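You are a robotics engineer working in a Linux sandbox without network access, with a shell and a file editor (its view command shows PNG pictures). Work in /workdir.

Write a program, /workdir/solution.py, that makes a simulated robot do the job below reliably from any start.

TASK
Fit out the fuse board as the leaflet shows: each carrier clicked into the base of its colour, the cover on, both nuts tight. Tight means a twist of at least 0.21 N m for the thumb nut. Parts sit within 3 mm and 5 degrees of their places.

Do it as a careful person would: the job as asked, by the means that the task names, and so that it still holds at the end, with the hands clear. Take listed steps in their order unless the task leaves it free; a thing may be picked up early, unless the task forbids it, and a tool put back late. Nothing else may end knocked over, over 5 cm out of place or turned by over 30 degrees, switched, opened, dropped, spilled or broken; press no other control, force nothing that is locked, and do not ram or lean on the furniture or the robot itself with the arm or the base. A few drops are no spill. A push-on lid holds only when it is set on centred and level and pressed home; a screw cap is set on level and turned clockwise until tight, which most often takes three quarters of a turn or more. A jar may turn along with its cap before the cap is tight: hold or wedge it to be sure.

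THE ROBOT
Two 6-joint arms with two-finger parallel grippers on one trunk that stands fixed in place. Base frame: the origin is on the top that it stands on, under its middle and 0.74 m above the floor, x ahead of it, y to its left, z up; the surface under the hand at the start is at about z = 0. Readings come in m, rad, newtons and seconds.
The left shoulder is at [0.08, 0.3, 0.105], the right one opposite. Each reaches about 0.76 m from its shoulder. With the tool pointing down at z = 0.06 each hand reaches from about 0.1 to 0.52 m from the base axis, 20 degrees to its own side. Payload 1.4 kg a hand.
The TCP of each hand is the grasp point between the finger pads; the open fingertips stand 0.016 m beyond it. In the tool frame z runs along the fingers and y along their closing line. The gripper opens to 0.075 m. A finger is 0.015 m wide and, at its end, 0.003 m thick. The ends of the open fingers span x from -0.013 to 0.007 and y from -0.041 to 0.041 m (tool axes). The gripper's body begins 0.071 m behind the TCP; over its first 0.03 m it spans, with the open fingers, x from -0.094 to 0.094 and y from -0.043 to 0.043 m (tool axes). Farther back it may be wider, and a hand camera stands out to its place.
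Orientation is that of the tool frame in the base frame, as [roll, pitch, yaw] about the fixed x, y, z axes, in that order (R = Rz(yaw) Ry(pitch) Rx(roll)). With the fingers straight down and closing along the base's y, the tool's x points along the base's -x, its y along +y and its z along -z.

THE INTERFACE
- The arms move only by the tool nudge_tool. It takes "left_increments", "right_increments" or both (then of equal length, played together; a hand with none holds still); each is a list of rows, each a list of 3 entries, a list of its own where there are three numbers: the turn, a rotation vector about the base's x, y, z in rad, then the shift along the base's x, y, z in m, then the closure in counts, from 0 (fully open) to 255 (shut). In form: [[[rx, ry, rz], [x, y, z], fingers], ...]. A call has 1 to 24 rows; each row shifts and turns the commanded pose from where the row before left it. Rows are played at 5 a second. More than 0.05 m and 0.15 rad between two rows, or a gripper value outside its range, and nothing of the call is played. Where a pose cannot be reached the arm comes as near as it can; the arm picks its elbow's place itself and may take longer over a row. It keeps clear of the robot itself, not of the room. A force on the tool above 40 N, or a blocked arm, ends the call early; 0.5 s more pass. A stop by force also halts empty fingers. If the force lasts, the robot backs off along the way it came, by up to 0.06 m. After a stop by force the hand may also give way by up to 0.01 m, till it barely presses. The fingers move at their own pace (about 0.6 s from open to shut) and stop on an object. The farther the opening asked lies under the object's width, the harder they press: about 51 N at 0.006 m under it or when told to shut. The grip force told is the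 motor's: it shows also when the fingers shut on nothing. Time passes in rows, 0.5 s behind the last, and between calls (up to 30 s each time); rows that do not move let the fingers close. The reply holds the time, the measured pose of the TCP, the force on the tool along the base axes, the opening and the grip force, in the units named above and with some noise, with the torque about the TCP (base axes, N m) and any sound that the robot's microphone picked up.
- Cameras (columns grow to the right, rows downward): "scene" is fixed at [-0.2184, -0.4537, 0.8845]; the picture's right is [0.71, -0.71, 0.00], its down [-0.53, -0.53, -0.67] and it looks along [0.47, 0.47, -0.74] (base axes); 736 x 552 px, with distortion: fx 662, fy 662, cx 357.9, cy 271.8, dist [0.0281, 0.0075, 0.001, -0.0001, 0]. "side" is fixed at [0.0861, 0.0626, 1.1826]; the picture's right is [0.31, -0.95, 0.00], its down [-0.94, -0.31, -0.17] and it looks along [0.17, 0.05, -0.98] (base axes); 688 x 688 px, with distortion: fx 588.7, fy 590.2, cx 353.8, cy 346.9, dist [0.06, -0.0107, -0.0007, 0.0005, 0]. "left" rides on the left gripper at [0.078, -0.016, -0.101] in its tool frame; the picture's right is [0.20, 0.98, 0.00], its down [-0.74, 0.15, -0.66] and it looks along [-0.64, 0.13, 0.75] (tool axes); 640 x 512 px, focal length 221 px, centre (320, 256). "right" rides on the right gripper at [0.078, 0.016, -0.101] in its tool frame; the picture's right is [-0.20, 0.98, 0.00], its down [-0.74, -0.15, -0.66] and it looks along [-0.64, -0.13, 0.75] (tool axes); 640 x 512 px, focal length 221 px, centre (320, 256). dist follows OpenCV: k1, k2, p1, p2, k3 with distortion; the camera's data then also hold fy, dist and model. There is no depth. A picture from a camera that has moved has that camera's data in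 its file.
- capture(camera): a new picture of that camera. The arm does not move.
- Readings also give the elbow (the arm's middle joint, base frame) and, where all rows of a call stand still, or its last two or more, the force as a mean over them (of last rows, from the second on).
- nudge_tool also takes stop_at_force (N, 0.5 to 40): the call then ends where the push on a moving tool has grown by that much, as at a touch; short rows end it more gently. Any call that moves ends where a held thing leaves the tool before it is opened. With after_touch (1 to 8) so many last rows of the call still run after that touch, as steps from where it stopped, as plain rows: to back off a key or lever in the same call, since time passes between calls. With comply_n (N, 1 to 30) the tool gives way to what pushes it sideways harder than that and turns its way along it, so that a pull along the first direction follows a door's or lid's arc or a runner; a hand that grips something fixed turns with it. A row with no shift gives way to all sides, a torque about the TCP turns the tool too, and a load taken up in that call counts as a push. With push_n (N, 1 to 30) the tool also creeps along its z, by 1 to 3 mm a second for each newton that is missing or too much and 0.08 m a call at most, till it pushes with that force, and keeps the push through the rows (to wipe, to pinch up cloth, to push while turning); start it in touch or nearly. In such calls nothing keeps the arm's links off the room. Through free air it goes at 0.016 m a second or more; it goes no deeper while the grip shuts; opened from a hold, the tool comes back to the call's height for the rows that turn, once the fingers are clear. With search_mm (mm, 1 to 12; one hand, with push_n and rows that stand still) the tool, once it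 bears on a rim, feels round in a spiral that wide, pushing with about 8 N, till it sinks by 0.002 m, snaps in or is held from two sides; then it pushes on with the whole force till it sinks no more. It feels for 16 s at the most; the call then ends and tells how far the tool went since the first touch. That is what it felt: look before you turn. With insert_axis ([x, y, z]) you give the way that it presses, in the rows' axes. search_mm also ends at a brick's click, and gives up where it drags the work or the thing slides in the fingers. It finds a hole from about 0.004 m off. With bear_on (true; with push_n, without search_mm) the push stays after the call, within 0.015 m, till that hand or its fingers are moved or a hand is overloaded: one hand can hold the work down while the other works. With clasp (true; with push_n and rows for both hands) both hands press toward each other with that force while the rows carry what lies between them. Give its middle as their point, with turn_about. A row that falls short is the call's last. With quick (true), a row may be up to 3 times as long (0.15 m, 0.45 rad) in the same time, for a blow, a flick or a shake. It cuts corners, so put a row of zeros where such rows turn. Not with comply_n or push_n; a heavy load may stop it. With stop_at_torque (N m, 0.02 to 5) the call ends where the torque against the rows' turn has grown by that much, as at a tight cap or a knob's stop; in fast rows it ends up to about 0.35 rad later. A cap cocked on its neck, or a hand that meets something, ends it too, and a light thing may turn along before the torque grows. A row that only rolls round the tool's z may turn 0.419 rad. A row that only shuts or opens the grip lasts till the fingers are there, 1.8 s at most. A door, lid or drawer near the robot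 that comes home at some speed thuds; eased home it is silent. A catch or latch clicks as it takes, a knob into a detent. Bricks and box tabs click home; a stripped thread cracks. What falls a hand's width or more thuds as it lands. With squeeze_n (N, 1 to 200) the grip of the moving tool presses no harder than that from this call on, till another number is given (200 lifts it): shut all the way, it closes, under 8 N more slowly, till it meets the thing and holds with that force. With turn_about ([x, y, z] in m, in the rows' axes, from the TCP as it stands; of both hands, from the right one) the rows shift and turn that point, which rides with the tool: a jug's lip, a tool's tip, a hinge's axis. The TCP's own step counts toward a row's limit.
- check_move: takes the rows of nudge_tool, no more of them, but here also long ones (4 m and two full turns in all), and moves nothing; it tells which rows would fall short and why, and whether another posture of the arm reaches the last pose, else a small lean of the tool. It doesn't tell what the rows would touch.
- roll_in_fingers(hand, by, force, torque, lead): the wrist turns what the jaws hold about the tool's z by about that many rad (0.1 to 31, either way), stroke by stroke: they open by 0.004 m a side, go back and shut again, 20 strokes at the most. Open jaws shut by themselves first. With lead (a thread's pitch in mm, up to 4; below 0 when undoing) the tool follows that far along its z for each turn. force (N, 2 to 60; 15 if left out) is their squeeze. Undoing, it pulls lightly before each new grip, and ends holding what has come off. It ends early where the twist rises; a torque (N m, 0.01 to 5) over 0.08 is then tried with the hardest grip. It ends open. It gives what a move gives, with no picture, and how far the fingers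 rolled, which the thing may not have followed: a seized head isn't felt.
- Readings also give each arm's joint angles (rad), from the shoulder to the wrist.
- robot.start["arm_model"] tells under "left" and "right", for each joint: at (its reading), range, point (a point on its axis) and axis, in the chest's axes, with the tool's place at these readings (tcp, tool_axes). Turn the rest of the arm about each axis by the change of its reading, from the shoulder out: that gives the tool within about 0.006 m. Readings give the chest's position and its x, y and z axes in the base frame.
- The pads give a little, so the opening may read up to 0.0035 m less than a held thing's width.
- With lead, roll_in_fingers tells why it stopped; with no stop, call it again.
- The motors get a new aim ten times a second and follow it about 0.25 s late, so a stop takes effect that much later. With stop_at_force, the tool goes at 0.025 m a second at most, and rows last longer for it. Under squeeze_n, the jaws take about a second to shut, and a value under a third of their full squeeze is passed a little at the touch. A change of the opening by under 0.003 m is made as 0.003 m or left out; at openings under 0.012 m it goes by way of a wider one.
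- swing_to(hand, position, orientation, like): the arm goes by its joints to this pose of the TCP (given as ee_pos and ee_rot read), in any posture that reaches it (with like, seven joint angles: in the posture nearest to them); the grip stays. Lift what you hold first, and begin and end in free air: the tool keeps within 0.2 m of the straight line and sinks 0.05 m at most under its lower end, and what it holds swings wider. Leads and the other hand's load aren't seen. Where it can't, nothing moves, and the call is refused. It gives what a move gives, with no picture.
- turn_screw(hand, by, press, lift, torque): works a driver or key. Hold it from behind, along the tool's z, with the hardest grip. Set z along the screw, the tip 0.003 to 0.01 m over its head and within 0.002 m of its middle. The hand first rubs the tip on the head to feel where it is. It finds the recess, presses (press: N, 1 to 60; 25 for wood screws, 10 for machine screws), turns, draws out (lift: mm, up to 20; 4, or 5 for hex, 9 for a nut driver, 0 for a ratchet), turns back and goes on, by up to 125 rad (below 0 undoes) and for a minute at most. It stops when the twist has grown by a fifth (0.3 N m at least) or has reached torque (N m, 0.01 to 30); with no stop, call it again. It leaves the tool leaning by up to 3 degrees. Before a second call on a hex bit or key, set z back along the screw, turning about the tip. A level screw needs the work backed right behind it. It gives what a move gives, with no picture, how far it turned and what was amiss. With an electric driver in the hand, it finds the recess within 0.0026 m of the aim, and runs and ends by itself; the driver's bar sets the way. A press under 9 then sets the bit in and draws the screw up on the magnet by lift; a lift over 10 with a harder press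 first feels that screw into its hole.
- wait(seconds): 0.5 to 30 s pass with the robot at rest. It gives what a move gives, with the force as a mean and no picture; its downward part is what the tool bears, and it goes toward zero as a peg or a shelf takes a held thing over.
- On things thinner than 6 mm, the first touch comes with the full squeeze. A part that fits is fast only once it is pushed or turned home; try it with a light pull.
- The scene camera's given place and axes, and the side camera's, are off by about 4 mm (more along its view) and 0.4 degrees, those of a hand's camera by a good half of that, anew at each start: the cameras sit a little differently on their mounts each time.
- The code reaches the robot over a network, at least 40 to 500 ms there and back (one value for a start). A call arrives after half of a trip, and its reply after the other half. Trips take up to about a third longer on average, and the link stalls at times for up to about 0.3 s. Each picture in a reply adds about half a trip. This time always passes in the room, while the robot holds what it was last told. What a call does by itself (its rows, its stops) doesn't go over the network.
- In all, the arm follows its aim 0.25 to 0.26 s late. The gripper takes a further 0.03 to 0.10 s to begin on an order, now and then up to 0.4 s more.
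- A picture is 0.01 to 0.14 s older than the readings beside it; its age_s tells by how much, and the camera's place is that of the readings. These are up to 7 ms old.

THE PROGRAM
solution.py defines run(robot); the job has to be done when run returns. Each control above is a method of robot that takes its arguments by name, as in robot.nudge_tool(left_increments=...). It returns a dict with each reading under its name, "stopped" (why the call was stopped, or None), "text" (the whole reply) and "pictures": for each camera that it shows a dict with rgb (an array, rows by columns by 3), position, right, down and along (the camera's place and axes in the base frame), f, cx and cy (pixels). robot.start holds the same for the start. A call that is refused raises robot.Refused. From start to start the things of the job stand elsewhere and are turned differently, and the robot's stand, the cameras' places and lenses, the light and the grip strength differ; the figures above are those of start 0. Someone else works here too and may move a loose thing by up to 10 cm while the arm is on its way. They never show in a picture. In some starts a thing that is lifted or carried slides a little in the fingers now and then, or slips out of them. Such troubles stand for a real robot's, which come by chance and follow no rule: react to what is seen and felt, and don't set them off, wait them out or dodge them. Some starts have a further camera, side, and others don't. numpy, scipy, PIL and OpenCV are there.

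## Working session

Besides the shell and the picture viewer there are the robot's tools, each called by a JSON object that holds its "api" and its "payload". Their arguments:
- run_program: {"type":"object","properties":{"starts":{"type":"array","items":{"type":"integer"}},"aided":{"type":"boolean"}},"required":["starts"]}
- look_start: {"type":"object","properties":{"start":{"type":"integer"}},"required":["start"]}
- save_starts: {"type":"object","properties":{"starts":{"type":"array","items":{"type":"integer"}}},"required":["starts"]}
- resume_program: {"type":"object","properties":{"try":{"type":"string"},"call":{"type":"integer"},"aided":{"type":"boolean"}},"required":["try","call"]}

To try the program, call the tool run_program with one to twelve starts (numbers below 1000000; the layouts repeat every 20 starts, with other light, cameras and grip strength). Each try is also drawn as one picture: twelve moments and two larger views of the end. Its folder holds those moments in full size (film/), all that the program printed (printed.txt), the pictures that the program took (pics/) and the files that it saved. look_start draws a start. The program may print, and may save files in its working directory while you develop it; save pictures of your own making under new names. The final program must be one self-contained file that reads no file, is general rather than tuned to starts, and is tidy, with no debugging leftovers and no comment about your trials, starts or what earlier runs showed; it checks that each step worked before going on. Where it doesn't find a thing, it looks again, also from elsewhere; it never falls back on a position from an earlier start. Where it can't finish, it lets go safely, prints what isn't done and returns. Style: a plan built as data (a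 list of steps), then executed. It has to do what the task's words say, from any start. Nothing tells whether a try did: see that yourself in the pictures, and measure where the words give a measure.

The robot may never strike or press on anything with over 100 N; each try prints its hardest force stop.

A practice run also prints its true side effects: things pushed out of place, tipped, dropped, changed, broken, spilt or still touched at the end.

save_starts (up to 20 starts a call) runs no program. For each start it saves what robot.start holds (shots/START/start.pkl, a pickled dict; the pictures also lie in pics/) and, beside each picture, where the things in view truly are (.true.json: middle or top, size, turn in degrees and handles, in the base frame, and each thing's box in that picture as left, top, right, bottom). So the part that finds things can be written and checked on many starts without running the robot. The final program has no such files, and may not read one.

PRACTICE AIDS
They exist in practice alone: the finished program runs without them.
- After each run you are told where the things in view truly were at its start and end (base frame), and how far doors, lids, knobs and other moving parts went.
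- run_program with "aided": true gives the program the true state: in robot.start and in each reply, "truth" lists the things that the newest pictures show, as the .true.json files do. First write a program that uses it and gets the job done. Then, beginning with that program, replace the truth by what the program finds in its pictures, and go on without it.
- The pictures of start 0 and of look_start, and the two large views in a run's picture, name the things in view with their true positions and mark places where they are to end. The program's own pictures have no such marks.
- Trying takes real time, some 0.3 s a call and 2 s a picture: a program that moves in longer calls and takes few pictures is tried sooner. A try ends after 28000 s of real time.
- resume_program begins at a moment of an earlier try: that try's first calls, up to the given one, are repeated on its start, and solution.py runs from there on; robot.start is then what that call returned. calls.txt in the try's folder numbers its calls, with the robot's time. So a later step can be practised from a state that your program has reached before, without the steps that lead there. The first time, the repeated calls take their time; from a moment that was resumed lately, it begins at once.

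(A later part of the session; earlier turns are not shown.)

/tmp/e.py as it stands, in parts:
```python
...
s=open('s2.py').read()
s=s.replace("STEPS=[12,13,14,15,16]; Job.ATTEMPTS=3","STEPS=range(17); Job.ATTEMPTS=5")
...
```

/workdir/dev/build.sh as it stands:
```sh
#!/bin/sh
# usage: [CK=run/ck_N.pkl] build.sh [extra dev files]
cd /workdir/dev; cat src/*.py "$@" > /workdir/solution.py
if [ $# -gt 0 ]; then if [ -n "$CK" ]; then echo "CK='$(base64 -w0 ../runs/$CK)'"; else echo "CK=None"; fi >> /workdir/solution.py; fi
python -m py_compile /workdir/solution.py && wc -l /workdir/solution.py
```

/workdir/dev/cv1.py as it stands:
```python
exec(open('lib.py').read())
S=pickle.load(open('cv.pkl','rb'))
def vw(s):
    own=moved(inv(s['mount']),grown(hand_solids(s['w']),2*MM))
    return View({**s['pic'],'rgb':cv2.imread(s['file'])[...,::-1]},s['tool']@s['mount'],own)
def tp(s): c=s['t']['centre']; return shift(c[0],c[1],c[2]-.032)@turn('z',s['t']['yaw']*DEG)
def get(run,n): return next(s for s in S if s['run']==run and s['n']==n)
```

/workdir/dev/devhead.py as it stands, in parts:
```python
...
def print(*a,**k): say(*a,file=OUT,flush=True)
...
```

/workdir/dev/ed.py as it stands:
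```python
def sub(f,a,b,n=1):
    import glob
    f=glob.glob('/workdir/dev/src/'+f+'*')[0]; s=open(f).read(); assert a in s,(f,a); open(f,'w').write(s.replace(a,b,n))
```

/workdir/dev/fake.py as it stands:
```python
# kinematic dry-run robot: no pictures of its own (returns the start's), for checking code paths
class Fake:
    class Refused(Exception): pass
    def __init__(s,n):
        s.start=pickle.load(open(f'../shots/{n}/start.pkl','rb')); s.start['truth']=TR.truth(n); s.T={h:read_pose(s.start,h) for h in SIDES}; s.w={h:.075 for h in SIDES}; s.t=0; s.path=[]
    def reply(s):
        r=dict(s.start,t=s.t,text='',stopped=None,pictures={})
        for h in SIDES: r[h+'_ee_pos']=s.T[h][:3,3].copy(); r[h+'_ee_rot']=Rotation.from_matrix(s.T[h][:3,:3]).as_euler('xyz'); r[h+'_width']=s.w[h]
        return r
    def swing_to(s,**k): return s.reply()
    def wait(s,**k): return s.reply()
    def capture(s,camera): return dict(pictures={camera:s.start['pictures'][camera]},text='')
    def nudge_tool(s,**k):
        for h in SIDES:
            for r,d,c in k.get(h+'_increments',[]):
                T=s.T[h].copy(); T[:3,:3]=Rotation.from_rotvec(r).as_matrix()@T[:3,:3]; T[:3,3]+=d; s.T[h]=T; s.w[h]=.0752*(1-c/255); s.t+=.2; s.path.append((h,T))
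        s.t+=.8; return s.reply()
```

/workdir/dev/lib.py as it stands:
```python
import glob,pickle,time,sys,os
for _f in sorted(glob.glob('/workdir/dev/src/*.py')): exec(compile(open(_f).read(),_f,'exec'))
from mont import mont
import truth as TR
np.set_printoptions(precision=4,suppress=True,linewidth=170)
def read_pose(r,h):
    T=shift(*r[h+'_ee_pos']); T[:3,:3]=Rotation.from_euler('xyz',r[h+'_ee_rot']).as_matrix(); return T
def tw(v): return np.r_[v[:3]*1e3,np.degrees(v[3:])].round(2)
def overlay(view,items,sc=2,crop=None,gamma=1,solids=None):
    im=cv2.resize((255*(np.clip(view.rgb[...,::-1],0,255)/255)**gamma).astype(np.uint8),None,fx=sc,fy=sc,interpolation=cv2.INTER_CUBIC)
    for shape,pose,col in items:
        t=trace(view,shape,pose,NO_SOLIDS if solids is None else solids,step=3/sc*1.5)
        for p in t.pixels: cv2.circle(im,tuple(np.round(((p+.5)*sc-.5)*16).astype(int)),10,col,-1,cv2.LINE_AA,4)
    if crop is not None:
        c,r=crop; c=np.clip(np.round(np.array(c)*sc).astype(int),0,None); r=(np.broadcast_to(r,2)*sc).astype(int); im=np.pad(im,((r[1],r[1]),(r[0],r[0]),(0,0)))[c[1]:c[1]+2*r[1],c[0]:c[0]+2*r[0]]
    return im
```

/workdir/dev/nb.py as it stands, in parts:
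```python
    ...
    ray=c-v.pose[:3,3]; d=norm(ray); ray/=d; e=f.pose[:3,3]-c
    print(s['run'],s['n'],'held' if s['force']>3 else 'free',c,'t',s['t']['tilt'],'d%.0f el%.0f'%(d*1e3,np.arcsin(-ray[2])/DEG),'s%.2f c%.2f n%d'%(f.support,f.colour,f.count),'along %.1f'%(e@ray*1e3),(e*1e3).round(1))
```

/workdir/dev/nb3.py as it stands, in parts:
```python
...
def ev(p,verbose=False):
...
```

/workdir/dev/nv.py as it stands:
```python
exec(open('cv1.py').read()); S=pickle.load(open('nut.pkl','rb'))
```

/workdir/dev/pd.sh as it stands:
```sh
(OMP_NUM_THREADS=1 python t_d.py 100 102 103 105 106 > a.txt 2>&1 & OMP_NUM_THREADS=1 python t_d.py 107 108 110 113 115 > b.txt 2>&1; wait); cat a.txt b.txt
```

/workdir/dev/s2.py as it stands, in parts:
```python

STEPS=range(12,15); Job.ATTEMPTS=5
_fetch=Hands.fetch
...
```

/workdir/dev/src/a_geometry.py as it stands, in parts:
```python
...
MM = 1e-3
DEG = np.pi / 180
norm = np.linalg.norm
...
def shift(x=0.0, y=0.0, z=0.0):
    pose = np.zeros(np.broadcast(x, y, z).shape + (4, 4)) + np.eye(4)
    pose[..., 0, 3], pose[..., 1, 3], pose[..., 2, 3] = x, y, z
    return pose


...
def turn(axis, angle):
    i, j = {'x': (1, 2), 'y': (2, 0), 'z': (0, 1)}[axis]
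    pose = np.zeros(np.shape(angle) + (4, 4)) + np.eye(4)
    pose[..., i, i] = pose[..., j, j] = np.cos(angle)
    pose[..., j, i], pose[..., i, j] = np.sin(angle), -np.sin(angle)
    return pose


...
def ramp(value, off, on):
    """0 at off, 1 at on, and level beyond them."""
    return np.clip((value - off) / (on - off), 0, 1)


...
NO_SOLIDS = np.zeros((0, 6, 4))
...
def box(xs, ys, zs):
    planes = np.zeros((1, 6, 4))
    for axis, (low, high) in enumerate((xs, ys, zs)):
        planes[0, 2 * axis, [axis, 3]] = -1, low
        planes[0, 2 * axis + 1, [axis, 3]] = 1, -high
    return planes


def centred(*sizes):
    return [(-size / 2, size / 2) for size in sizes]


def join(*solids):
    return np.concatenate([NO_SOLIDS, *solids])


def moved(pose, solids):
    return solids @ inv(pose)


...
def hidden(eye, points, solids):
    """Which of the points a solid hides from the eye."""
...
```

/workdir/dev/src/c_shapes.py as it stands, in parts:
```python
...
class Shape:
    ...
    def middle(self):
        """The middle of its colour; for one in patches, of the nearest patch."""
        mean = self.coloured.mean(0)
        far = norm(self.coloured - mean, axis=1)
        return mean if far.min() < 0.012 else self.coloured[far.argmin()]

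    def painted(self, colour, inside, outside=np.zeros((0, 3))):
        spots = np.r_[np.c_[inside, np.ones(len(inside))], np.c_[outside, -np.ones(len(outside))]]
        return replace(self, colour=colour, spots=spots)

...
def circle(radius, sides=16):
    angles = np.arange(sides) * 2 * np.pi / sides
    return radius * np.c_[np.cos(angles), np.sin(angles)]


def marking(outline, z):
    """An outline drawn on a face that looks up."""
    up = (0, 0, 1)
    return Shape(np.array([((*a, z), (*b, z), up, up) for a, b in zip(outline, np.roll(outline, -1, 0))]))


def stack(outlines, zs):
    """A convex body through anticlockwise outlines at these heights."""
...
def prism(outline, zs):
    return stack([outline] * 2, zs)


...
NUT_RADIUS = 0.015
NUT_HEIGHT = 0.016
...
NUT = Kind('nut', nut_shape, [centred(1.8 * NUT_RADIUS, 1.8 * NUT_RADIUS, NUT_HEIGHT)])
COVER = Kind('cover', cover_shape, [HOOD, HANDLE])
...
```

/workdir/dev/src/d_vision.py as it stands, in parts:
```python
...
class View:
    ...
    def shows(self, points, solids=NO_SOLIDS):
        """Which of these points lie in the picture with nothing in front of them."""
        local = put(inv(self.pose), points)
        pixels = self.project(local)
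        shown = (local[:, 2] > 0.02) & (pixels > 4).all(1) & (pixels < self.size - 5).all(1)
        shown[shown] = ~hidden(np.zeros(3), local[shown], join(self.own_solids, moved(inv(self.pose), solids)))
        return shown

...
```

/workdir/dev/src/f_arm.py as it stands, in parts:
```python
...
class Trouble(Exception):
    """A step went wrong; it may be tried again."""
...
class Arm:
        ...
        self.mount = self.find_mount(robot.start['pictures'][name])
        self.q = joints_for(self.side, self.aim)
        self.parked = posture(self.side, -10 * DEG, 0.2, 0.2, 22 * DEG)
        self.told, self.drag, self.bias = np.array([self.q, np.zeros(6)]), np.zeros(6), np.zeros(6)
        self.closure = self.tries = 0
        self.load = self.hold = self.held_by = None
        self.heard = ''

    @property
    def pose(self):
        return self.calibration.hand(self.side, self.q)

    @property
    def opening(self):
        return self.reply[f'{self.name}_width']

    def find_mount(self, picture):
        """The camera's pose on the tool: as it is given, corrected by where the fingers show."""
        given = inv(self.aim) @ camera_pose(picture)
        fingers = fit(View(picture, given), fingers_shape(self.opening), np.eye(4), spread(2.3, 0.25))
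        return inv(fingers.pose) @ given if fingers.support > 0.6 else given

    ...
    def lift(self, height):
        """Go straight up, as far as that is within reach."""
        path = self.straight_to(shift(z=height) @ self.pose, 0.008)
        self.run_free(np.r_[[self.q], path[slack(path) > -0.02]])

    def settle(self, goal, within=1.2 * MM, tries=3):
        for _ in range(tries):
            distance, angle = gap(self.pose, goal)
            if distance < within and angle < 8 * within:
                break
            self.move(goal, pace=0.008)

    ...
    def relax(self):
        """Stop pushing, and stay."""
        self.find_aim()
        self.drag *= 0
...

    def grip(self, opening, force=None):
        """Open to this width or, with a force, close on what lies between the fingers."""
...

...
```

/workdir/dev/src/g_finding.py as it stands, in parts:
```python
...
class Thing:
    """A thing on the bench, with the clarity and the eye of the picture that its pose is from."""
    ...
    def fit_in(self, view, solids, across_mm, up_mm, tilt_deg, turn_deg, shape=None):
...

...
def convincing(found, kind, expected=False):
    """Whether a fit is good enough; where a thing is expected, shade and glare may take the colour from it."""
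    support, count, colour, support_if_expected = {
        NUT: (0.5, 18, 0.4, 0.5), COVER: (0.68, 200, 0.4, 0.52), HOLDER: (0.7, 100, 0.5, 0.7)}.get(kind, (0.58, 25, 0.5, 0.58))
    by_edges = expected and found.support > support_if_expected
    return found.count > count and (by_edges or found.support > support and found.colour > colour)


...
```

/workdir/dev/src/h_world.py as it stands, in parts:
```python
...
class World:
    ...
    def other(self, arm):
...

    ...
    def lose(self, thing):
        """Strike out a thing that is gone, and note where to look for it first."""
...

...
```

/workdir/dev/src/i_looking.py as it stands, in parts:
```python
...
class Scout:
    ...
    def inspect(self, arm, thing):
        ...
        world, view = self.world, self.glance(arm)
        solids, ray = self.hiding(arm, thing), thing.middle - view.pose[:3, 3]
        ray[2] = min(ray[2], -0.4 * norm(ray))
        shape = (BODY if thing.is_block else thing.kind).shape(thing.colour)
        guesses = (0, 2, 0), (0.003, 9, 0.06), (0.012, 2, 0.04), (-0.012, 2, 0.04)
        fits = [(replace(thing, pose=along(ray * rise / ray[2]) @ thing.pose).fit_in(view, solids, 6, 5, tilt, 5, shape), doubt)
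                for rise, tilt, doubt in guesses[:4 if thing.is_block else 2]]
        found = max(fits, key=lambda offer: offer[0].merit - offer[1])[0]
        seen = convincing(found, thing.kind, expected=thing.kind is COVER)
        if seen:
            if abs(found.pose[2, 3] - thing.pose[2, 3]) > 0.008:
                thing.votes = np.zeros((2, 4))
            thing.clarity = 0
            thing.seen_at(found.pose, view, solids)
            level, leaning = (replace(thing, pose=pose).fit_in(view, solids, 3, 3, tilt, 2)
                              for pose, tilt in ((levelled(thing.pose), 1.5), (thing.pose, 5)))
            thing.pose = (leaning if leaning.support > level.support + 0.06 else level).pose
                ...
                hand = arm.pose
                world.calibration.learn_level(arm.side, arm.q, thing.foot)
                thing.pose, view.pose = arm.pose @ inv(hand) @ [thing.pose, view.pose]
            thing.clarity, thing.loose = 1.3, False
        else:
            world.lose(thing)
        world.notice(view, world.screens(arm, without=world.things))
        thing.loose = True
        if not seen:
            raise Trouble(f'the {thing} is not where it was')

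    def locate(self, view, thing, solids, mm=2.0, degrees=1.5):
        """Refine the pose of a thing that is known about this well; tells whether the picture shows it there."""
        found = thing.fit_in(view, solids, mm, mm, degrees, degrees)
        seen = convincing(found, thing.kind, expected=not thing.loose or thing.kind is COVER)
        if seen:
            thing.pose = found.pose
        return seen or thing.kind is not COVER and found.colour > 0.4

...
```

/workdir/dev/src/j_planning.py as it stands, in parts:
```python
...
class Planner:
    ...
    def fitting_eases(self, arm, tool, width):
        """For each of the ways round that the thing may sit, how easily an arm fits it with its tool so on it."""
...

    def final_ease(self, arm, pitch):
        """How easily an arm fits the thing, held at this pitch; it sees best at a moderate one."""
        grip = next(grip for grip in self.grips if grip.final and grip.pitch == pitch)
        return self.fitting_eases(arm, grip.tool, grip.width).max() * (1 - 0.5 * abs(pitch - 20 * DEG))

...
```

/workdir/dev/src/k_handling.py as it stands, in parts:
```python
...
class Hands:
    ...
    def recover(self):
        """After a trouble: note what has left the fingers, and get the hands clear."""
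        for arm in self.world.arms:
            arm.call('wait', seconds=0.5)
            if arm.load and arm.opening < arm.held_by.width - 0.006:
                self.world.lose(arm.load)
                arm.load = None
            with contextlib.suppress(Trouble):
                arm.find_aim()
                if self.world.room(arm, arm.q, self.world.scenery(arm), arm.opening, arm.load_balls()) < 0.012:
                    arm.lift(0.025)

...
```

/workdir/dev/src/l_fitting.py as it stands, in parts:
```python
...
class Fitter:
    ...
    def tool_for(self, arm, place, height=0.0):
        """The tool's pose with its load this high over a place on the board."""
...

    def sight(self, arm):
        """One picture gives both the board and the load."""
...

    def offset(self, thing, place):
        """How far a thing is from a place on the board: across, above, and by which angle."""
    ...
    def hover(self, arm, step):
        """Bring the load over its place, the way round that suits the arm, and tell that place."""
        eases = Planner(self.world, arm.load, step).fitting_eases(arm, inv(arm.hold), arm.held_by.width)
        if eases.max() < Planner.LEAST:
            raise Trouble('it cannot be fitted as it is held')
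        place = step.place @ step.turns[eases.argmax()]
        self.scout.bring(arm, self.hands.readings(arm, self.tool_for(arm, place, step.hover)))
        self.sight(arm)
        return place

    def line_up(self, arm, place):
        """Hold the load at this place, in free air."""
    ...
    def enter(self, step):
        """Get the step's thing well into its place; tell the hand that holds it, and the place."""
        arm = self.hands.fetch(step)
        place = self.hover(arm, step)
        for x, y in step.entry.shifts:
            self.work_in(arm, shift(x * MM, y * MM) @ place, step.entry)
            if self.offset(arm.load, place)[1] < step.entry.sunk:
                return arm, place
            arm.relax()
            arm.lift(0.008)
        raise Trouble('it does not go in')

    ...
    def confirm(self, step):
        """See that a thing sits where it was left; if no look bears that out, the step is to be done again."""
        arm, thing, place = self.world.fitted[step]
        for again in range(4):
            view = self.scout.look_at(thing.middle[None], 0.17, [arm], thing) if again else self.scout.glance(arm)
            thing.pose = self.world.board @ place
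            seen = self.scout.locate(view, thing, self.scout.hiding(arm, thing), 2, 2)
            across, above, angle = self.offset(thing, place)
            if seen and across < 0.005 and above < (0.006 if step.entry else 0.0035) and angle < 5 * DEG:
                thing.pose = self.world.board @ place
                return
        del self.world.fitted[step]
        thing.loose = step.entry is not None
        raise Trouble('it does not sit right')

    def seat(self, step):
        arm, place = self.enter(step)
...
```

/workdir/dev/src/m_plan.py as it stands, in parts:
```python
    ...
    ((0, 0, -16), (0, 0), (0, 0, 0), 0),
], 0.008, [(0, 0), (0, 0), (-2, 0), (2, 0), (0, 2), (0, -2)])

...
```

```bash
cd /workdir/dev && cat > nb4.py <<'EOF'
sys_argv=None
exec(open('nb3.py').read())
for p in ([15.4,1,1,-2.4,0,8.6,4.4,8],[15.45,1.15,.9,-2.4,0,8.5,4.2,8],[15.5,1.2,.8,-2.3,0,8.5,4.2,8],[15.5,1.2,1,-2.3,0,8.5,4.2,8],[15.5,1.2,.8,-2.2,0,8.5,4.2,8],[15.5,1.1,.8,-2.2,0,8.5,4.2,8],[15.5,1.2,.7,-2.1,0,8.5,4.2,8]): print(p); print(ev(np.array(p),1))
EOF
python nb4.py
```

```text
[15.4, 1, 1, -2.4, 0, 8.6, 4.4, 8]
held sup 0.840 along 0.12 sd 1.41 slope/10deg -0.30
free sup 0.780 along -0.53 sd 1.94 slope/10deg 0.47
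0.7718194670086245
[15.45, 1.15, 0.9, -2.4, 0, 8.5, 4.2, 8]
held sup 0.845 along 0.21 sd 1.38 slope/10deg -0.25
free sup 0.786 along -0.59 sd 1.53 slope/10deg -0.06
0.7819811848800011
[15.5, 1.2, 0.8, -2.3, 0, 8.5, 4.2, 8]
held sup 0.851 along 0.07 sd 1.42 slope/10deg -0.14
free sup 0.786 along -0.40 sd 1.43 slope/10deg -0.06
0.7866904305666471
[15.5, 1.2, 1, -2.3, 0, 8.5, 4.2, 8]
held sup 0.832 along -0.08 sd 1.38 slope/10deg -0.14
free sup 0.780 along -0.72 sd 1.44 slope/10deg -0.02
0.7735818457105926
[15.5, 1.2, 0.8, -2.2, 0, 8.5, 4.2, 8]
held sup 0.851 along -0.39 sd 1.48 slope/10deg -0.13
free sup 0.788 along -0.66 sd 1.40 slope/10deg 0.01
0.7858576252352424
[15.5, 1.1, 0.8, -2.2, 0, 8.5, 4.2, 8]
held sup 0.852 along -0.39 sd 1.48 slope/10deg -0.13
free sup 0.787 along -0.39 sd 1.52 slope/10deg 0.20
0.7855951325575526
[15.5, 1.2, 0.7, -2.1, 0, 8.5, 4.2, 8]
held sup 0.852 along -0.74 sd 1.64 slope/10deg -0.09
free sup 0.790 along -0.79 sd 1.38 slope/10deg 0.02
0.785237503687658
```

```bash
cd /workdir/dev && cp -r src src_bak3 && python - <<'EOF'
from ed import sub
sub('c_','''    """A knurled disc on a collar."""
    top = NUT_HEIGHT / 2
    knurl = stack([circle(NUT_RADIUS - bevel, 24) for bevel in (0, 0, 0.001)], (-0.0028, top - 0.001, top))
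    knurl.solids = join(*[moved(turn('z', angle * DEG), knurl.solids) for angle in (0, 30, 60)])
    shape = knurl + prism(circle(0.009), (-top, -0.0028)) + marking(circle(0.0036, 10), top)
''','''    """A knurled disc on a collar."""
    neck, top = -0.0023, NUT_HEIGHT / 2
    knurl = stack([circle(radius, 24) for radius in (0.0155, 0.0155, 0.0143)], (neck, top - 0.0008, top))
    slab = box(*centred(2 * NUT_RADIUS, 0.0116), (neck, top))
    knurl.solids = join(*[moved(turn('z', angle * DEG), slab) for angle in range(0, 180, 30)])
    shape = knurl + prism(circle(0.0085), (-top, neck)) + marking(circle(0.0042, 10), top)
''')
EOF
cat > nb5.py <<'EOF'
exec(open('nv.py').read())
import multiprocessing as mp
cv2.setNumThreads(1)
U=[s for s in S if s['bf'] and s['force']<3 and s['t']['tilt']<3 and not (s['run']=='209' and s['n'] in(54,55)) and not(s['run']=='218' and s['n'] in(34,37))]
def job(a):
    i,pale=a; s=U[i]; v=vw(s); c=np.array(s['t']['centre']); R=np.random.default_rng(i); out=[]
    sh=replace(NUT.shape('brass'),pale=pale)
    for k in range(5):
        th=Thing(NUT,'brass',shift(*c+R.normal(0,(.005,.005,.004))))
        f=th.fit_in(v,NO_SOLIDS,6,5,2,5,sh); ray=c-v.pose[:3,3]; ray/=norm(ray); e=(f.pose[:3,3]-c)*1e3
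        out.append((f.support,f.colour,e@ray,norm(e-ray*(e@ray))))
    return out
for pale in (False,True):
    t0=time.time()
    with mp.Pool(2) as p: o=np.concatenate(p.map(job,[(i,pale) for i in range(len(U))]))
    ok=(abs(o[:,2])<4)&(o[:,3]<3)
    print(pale,len(o),'ok',ok.mean().round(3),'sup ok',np.percentile(o[ok,0],[0,5,50]),'bad',np.sort(o[~ok,0]).round(2),'%.0fs'%(time.time()-t0)); print(o[~ok][:12].round(2).tolist())
EOF
python nb5.py
```

```text
False 185 ok 0.973 sup ok [0.6754 0.6839 0.7972] bad [0.71 0.71 0.71 0.72 0.73] 12s
[[0.73, 0.97, 4.15, 2.64], [0.71, 0.99, 4.79, 2.63], [0.71, 0.99, 4.5, 2.58], [0.71, 0.97, 4.28, 2.66], [0.72, 0.99, 5.25, 2.67]]
True 185 ok 0.973 sup ok [0.6723 0.683  0.7956] bad [0.7  0.71 0.71 0.71 0.72] 9s
[[0.7, 0.98, 4.54, 2.67], [0.71, 0.98, 4.86, 2.67], [0.71, 0.99, 4.67, 2.61], [0.72, 0.99, 4.29, 2.56], [0.71, 0.98, 4.94, 2.68]]
```

```bash
cd /workdir/dev && cat > nb6.py <<'EOF'
exec(open('nv.py').read())
import multiprocessing as mp
cv2.setNumThreads(1)
U=[s for s in S if s['force']<3 and s['t']['tilt']<3]
def job(a):
    i=a; s=U[i]; v=vw(s); c=np.array(s['t']['centre']); R=np.random.default_rng(i); out=[]
    base=max([Thing(NUT,'brass',shift(*c+R.normal(0,.003,3))).fit_in(v,NO_SOLIDS,7,7,2,5,replace(NUT.shape('brass'),pale=k%2)) for k in range(6)],key=lambda f:f.support)
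    c=base.pose[:3,3]
    for pale in (False,True):
      sh=replace(NUT.shape('brass'),pale=pale)
      for k in range(4):
        th=Thing(NUT,'brass',shift(*c+R.normal(0,(.005,.005,.004))))
        f=th.fit_in(v,NO_SOLIDS,6,5,2,5,sh); e=(f.pose[:3,3]-c)*1e3
        out.append((base.support,base.colour,f.support,f.colour,norm(e)))
    return out
with mp.Pool(2) as p: o=np.array(p.map(job,range(len(U))))
print(o.shape,'base sup',np.percentile(o[:,0,0],[0,2,5,25,50]),'col',np.percentile(o[:,0,1],[0,2,5,25,50]))
print('bad rate',(o[:,:4,4]>3).mean(),(o[:,4:,4]>3).mean())
for s,x in zip(U,o):
    if (x[:,4]>3).any() or x[0,0]<.62 or x[0,1]<.4: print(s['run'],s['n'],'%.2f c%.2f'%tuple(x[0,:2]),' '.join('%.0f(%.0f)'%(e,100*u) if e>3 else '.' for e,u in x[:,[4,2]]))
EOF
python nb6.py
```

```text
(158, 8, 5) base sup [0.6127 0.6655 0.6898 0.7542 0.7984] col [-0.2692 -0.0539  0.1586  0.6697  0.7745]
bad rate 0.0490506329113924 0.00949367088607595
209 54 0.71 c0.18 20(68) 14(59) 7(50) 17(59) . . . .
209 55 0.77 c0.61 . 5(76) . 7(78) 8(71) 14(48) 7(73) 6(72)
210 48 0.87 c-0.02 3(82) . . . . . . .
210 50 0.85 c-0.17 . . . . . . . .
210 53 0.78 c-0.06 . . . . . . . .
210 56 0.76 c-0.27 8(56) 7(59) 9(55) 13(52) . . . .
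210 58 0.83 c0.46 18(58) . 5(59) . . . . .
210 59 0.80 c0.10 . . . . . . . .
214 52 0.83 c0.30 . . . . . . . .
216 42 0.84 c-0.04 22(50) 22(51) 19(48) 7(52) . . . .
216 44 0.80 c-0.03 3(38) 11(57) 12(60) 3(46) . . . .
216 46 0.84 c0.25 4(76) 5(75) 4(74) 4(75) . . . .
216 50 0.81 c0.17 . . . . . 28(71) 27(60) .
219 43 0.85 c0.19 . . . . . . . .
203 160 0.61 c1.00 . . . . . . . .
203 170 0.69 c0.98 3(67) . . . . . . .
204 156 0.79 c0.98 . . 4(68) . . . . .
205 159 0.78 c-0.15 11(53) 7(66) 7(60) 10(55) . . . .
```

```bash
cd /workdir/dev && python - <<'EOF'
from ed import sub
sub('c_','''    return shape.painted(colour, np.c_[ring, np.full(20, top)], np.c_[others, np.full(18, top)])''','''    return replace(shape, pale=True).painted(colour, np.c_[ring, np.full(20, top)], np.c_[others, np.full(18, top)])''')
EOF
cat > nb7.py <<'EOF'
exec(open('nv.py').read())
import multiprocessing as mp
cv2.setNumThreads(1)
U=[s for s in S if s['force']<3 and s['t']['tilt']<3]
def job(i):
    s=U[i]; v=vw(s); c=np.array(s['t']['centre']); R=np.random.default_rng(i); out=[]
    for k in range(4):
        a=R.uniform(0,7); p=c+R.uniform(.04,.07)*np.array([np.cos(a),np.sin(a),0])
        if not v.shows(p[None])[0]: continue
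        f=Thing(NUT,'brass',shift(*p)).fit_in(v,NO_SOLIDS,6,5,9,5)
        if norm(f.pose[:3,3]-c)>.025 and f.count>18: out.append((f.support,f.colour,c[2],f.count))
    return out
with mp.Pool(2) as p: o=np.array(sum(p.map(job,range(len(U))),[]))
for m in (o[:,2]<.05,o[:,2]>.05): print(m.sum(),np.percentile(o[m,0],[50,90,97,99,100]))
EOF
python nb7.py; sh pd.sh 2>&1 | tail -30
```

```text
330 [0.3638 0.5519 0.6358 0.803  0.8554]
210 [0.416  0.5587 0.64   0.6749 0.8646]
52s 100 err mm [3.1 8.3] deg [0.8 2.1] 
54s 102 err mm [ 1.7 15.1] deg [0.6 3.4] 
58s 103 err mm [2.8 8.3] deg [0.8 2.2] KIND blue base at [ 0.348 -0.279] lead 10
69s 105 err mm [2.  8.5] deg [1.2 4.4] weak white base 2
54s 106 err mm [3.5 9.4] deg [0.6 2.1] weak white carrier 4
58s 107 err mm [2.2 5.9] deg [0.7 3.3] KIND green base at [ 0.45  -0.289] lead 27
56s 108 err mm [ 3.1 15.5] deg [0.9 1.7] 
51s 110 err mm [ 2.  13.6] deg [ 0.9 59.4] TOP green carrier at [ 0.338 -0.388] lead 33; MISS thumb nut [ 0.641 -0.227]
55s 113 err mm [ 2.2 14.4] deg [ 0.9 13.7] TOP white carrier at [ 0.444 -0.311] lead 10
51s 115 err mm [2.1 8.7] deg [0.7 3.5] 
```

```bash
cd /workdir/dev && python - <<'EOF'
from ed import sub
sub('g_',"NUT: (0.5, 18, 0.4, 0.5)","NUT: (0.5, 18, 0.4, 0.64)")
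sub('i_',"seen = convincing(found, thing.kind, expected=thing.kind is COVER)","seen = convincing(found, thing.kind, expected=shape.pale)")
sub('i_',"expected=not thing.loose or thing.kind is COVER)","expected=not thing.loose or thing.shape.pale)")
sub('i_','''        if not seen:
            raise Trouble(f'the {thing} is not where it was')
''','''        if not seen:
            raise Trouble(f'the {thing} is not where it was')
        world.things = [other for other in world.things if other is thing or other.colour != thing.colour
                        or not hidden(view.pose[:3, 3], thing.middle[None], other.solids)[0]]
''')
sub('j_',"        return self.fitting_eases(arm, grip.tool, grip.width).max() * (1 - 0.5 * abs(pitch - 20 * DEG))",
"""        sight = (1 - 0.5 * abs(pitch - 20 * DEG)) * ramp(pitch, 66 * DEG, 36 * DEG)
        return sight * self.fitting_eases(arm, grip.tool, grip.width).max()""")
sub('l_','''        self.sight(arm)
        return place
''','''        self.sight(arm)
        arm.settle(self.tool_for(arm, place, step.hover), 3 * MM, 2)
        return place
''')
sub('l_','''            if self.offset(arm.load, place)[1] < step.entry.sunk:
                return arm, place
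            arm.relax()
            arm.lift(0.008)
''','''            if not arm.holds_on:
                raise Trouble('it has left the fingers')
            across, above, _ = self.offset(arm.load, place)
            if above < step.entry.sunk:
                return arm, place
            arm.relax()
            if across < 0.009:
                arm.lift(0.008)
            else:
                arm.lift(max(step.hover - above, 0.008))
                place = self.hover(arm, step)
''')
sub('f_','''    def find_mount(''','''    @property
    def holds_on(self):
        return self.opening > self.held_by.width - 0.006

    def find_mount(''')
sub('k_',"if arm.load and arm.opening < arm.held_by.width - 0.006:","if arm.load and not arm.holds_on:")
sub('l_','''        thing.loose = step.entry is not None
''','''        thing.loose = step.entry is not None
        if thing.loose and not seen:
            self.world.lose(thing)
''')
sub('m_',"], 0.008, [(0, 0), (0, 0), (-2, 0), (2, 0), (0, 2), (0, -2)])","], 0.008, [(0, 0), (0, 0), (-3, 0), (3, 0), (0, 3), (0, -3)])")
EOF
sed -i 's/^STEPS=range(12,15)/STEPS=range(17)/' s2.py
(python t_p.py 6 7 8 9 10 11 > tp1.txt & python t_p.py 12 14 15 16 17 18 19 > tp2.txt; wait); cat tp1.txt tp2.txt
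```

```text
6 125s rx12:0.78_re6:0.79>36@40,-10,11[0/1] re30:0.67>36@34,4,9[0/1] re12:0.77_le30:0.77>36@36,0,9[0/1] re12:0.78_le6:0.84>30@24,-4,9[0/2] le30:0.82>30@36,0,9[0/1] rx18:0.78_le18:0.91>24@33,-10,7[0/1] ls0:0.55_rs42:0.59 rs30:0.82_ls30:0.86 rs24:0.93 ?? ??
7 70s re30:0.77>36@34,4,9[0/1] re12:0.66>36@40,-10,11[0/1] rx30:0.58_le0:0.77>36@36,12,9[0/1] rs30:0.86 rx12:0.78_le18:0.79>30@40,10,9[0/1] re36:0.73_le12:0.91>24@24,-4,9[0/2] ls12:0.58_rs42:0.59 rs12:0.86_ls30:0.86 rs24:0.93 ?? ??
8 17s re12:0.82>18@38,-6,9[0/1] re24:0.89>24@37,-1,10[0/1] re-12:0.77>24@37,0,12[0/1] rx30:0.75_re12:0.86>30@33,-4,7[0/1] re6:0.79>36@40,-10,11[0/1] re18:0.61>36@38,1,8[0/1] ls36:0.80 rs12:0.92_ls24:0.93 rs36:0.80 ?? ??
9 20s re12:0.91>24@40,-10,11[0/1] re12:0.86>30@40,-10,11[0/1] re36:0.80>30@34,4,9[0/1] re30:0.77>36@34,4,9[0/1] le0:0.67>36@36,12,9[0/1] rx18:0.77_le30:0.77>36@36,0,9[0/1] ls42:0.59 rs12:0.92_ls24:0.93 rs30:0.86 ?? ??
10 25s re12:0.71>30@40,-10,11[0/1] rx36:0.73_re12:0.81>30@40,-10,11[0/1] re6:0.79>36@40,-10,11[0/1] re6:0.59>42@40,-10,11[0/1] le12:0.81>30@24,-4,9[0/2] le48:0.77>30@39,-10,11[0/1] ls48:0.23 rs42:0.55_ls30:0.86 rs30:0.86 ?? ??
11 38s re12:0.86>30@40,-10,11[0/1] re6:0.79>30@40,-10,11[0/1] re24:0.75_re0:0.77>36@40,-10,11[0/1] le30:0.77>36@36,-3,10[0/1] le36:0.71>30@36,0,9[0/1] le18:0.79>30@41,-7,9[0/1] ls18:0.40_ls48:0.40 rs12:0.86_ls30:0.86 rs30:0.86 ?? ??
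12 33s re12:0.91>24@40,-10,11[0/1] le12:0.76_re12:0.91>24@40,-10,11[0/1] re12:0.89>24@40,-10,11[0/1] re12:0.86>30@33,-4,7[0/1] re30:0.77>36@34,4,9[0/1] re12:0.61>36@33,-4,7[0/1] ls36:0.80 ls24:0.93 rs36:0.80 ?? ??
14 31s re18:0.83>24@37,-11,10[0/1] re24:0.79>30@37,-1,10[0/1] re6:0.84>30@40,-10,11[0/1] re6:0.79>36@40,-10,11[0/1] le30:0.67>36@36,0,9[0/1] re12:0.77_le30:0.77>36@36,0,9[0/1] ls42:0.59 rs12:0.92_ls24:0.93 rs30:0.86 ?? ??
15 34s re30:0.75_le12:0.91>24@41,0,12[0/1] re12:0.77_le12:0.91>24@41,0,12[0/1] re12:0.78_le12:0.92>18@40,7,12[0/1] re36:0.73_le12:0.92>18@40,7,12[0/1] le42:0.83>24@42,-9,18[0/1] rx12:0.77_le12:0.86>18@40,4,10[0/1] rs30:0.86 rs30:0.86 rs24:0.93 ?? ??
16 60s re6:0.79>36@40,-10,11[0/1] re12:0.66>36@40,-10,11[0/1] re12:0.77_le30:0.77>36@39,-4,13[0/1] re36:0.28_le12:0.86>30@24,-4,9[0/2] re12:0.79_le12:0.86>30@24,-4,9[0/2] re12:0.79_le12:0.91>24@24,-4,9[0/2] rs48:0.40 rs12:0.86_ls30:0.86 rs24:0.93 ?? ??
17 37s le42:0.71>36@30,-10,10[0/1] re12:0.77_le12:0.86>30@24,-4,9[0/2] le18:0.57>24@41,-2,14[0/1] re12:0.77_le18:0.91>24@33,-10,7[0/1] le12:0.91>24@24,-4,9[0/2] re24:0.77_le12:0.92>18@24,-4,9[0/2] ls0:0.47_rs36:0.80 rs36:0.80 rs24:0.93 ?? ??
18 27s re24:0.73>30@34,4,9[0/1] re18:0.79>30@32,-15,6[0/1] re6:0.79>36@40,-10,11[0/1] re6:0.59>42@40,-10,11[0/1] re12:0.77_le18:0.79>30@41,-7,9[0/1] le12:0.86>30@24,-4,9[0/2] ls48:0.40 rs12:0.86_ls30:0.86 rs30:0.86 ?? ??
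19 28s re12:0.71_le18:0.72>30@39,4,10[0/1] re12:0.78_le18:0.79>30@40,12,8[0/1] re24:0.76_le18:0.91>24@40,12,8[0/1] re30:0.75_le12:0.91>24@24,-4,9[0/2] rx30:0.68_le18:0.72>18@40,7,12[0/1] re12:0.79_le18:0.92>18@40,11,8[0/1] ls12:0.79_rs36:0.80 rs36:0.80 rs24:0.93 ?? ??
```

```bash
cd /workdir/dev && ./build.sh devhead.py spy.py s2.py
```

```text
2363 /workdir/solution.py
```

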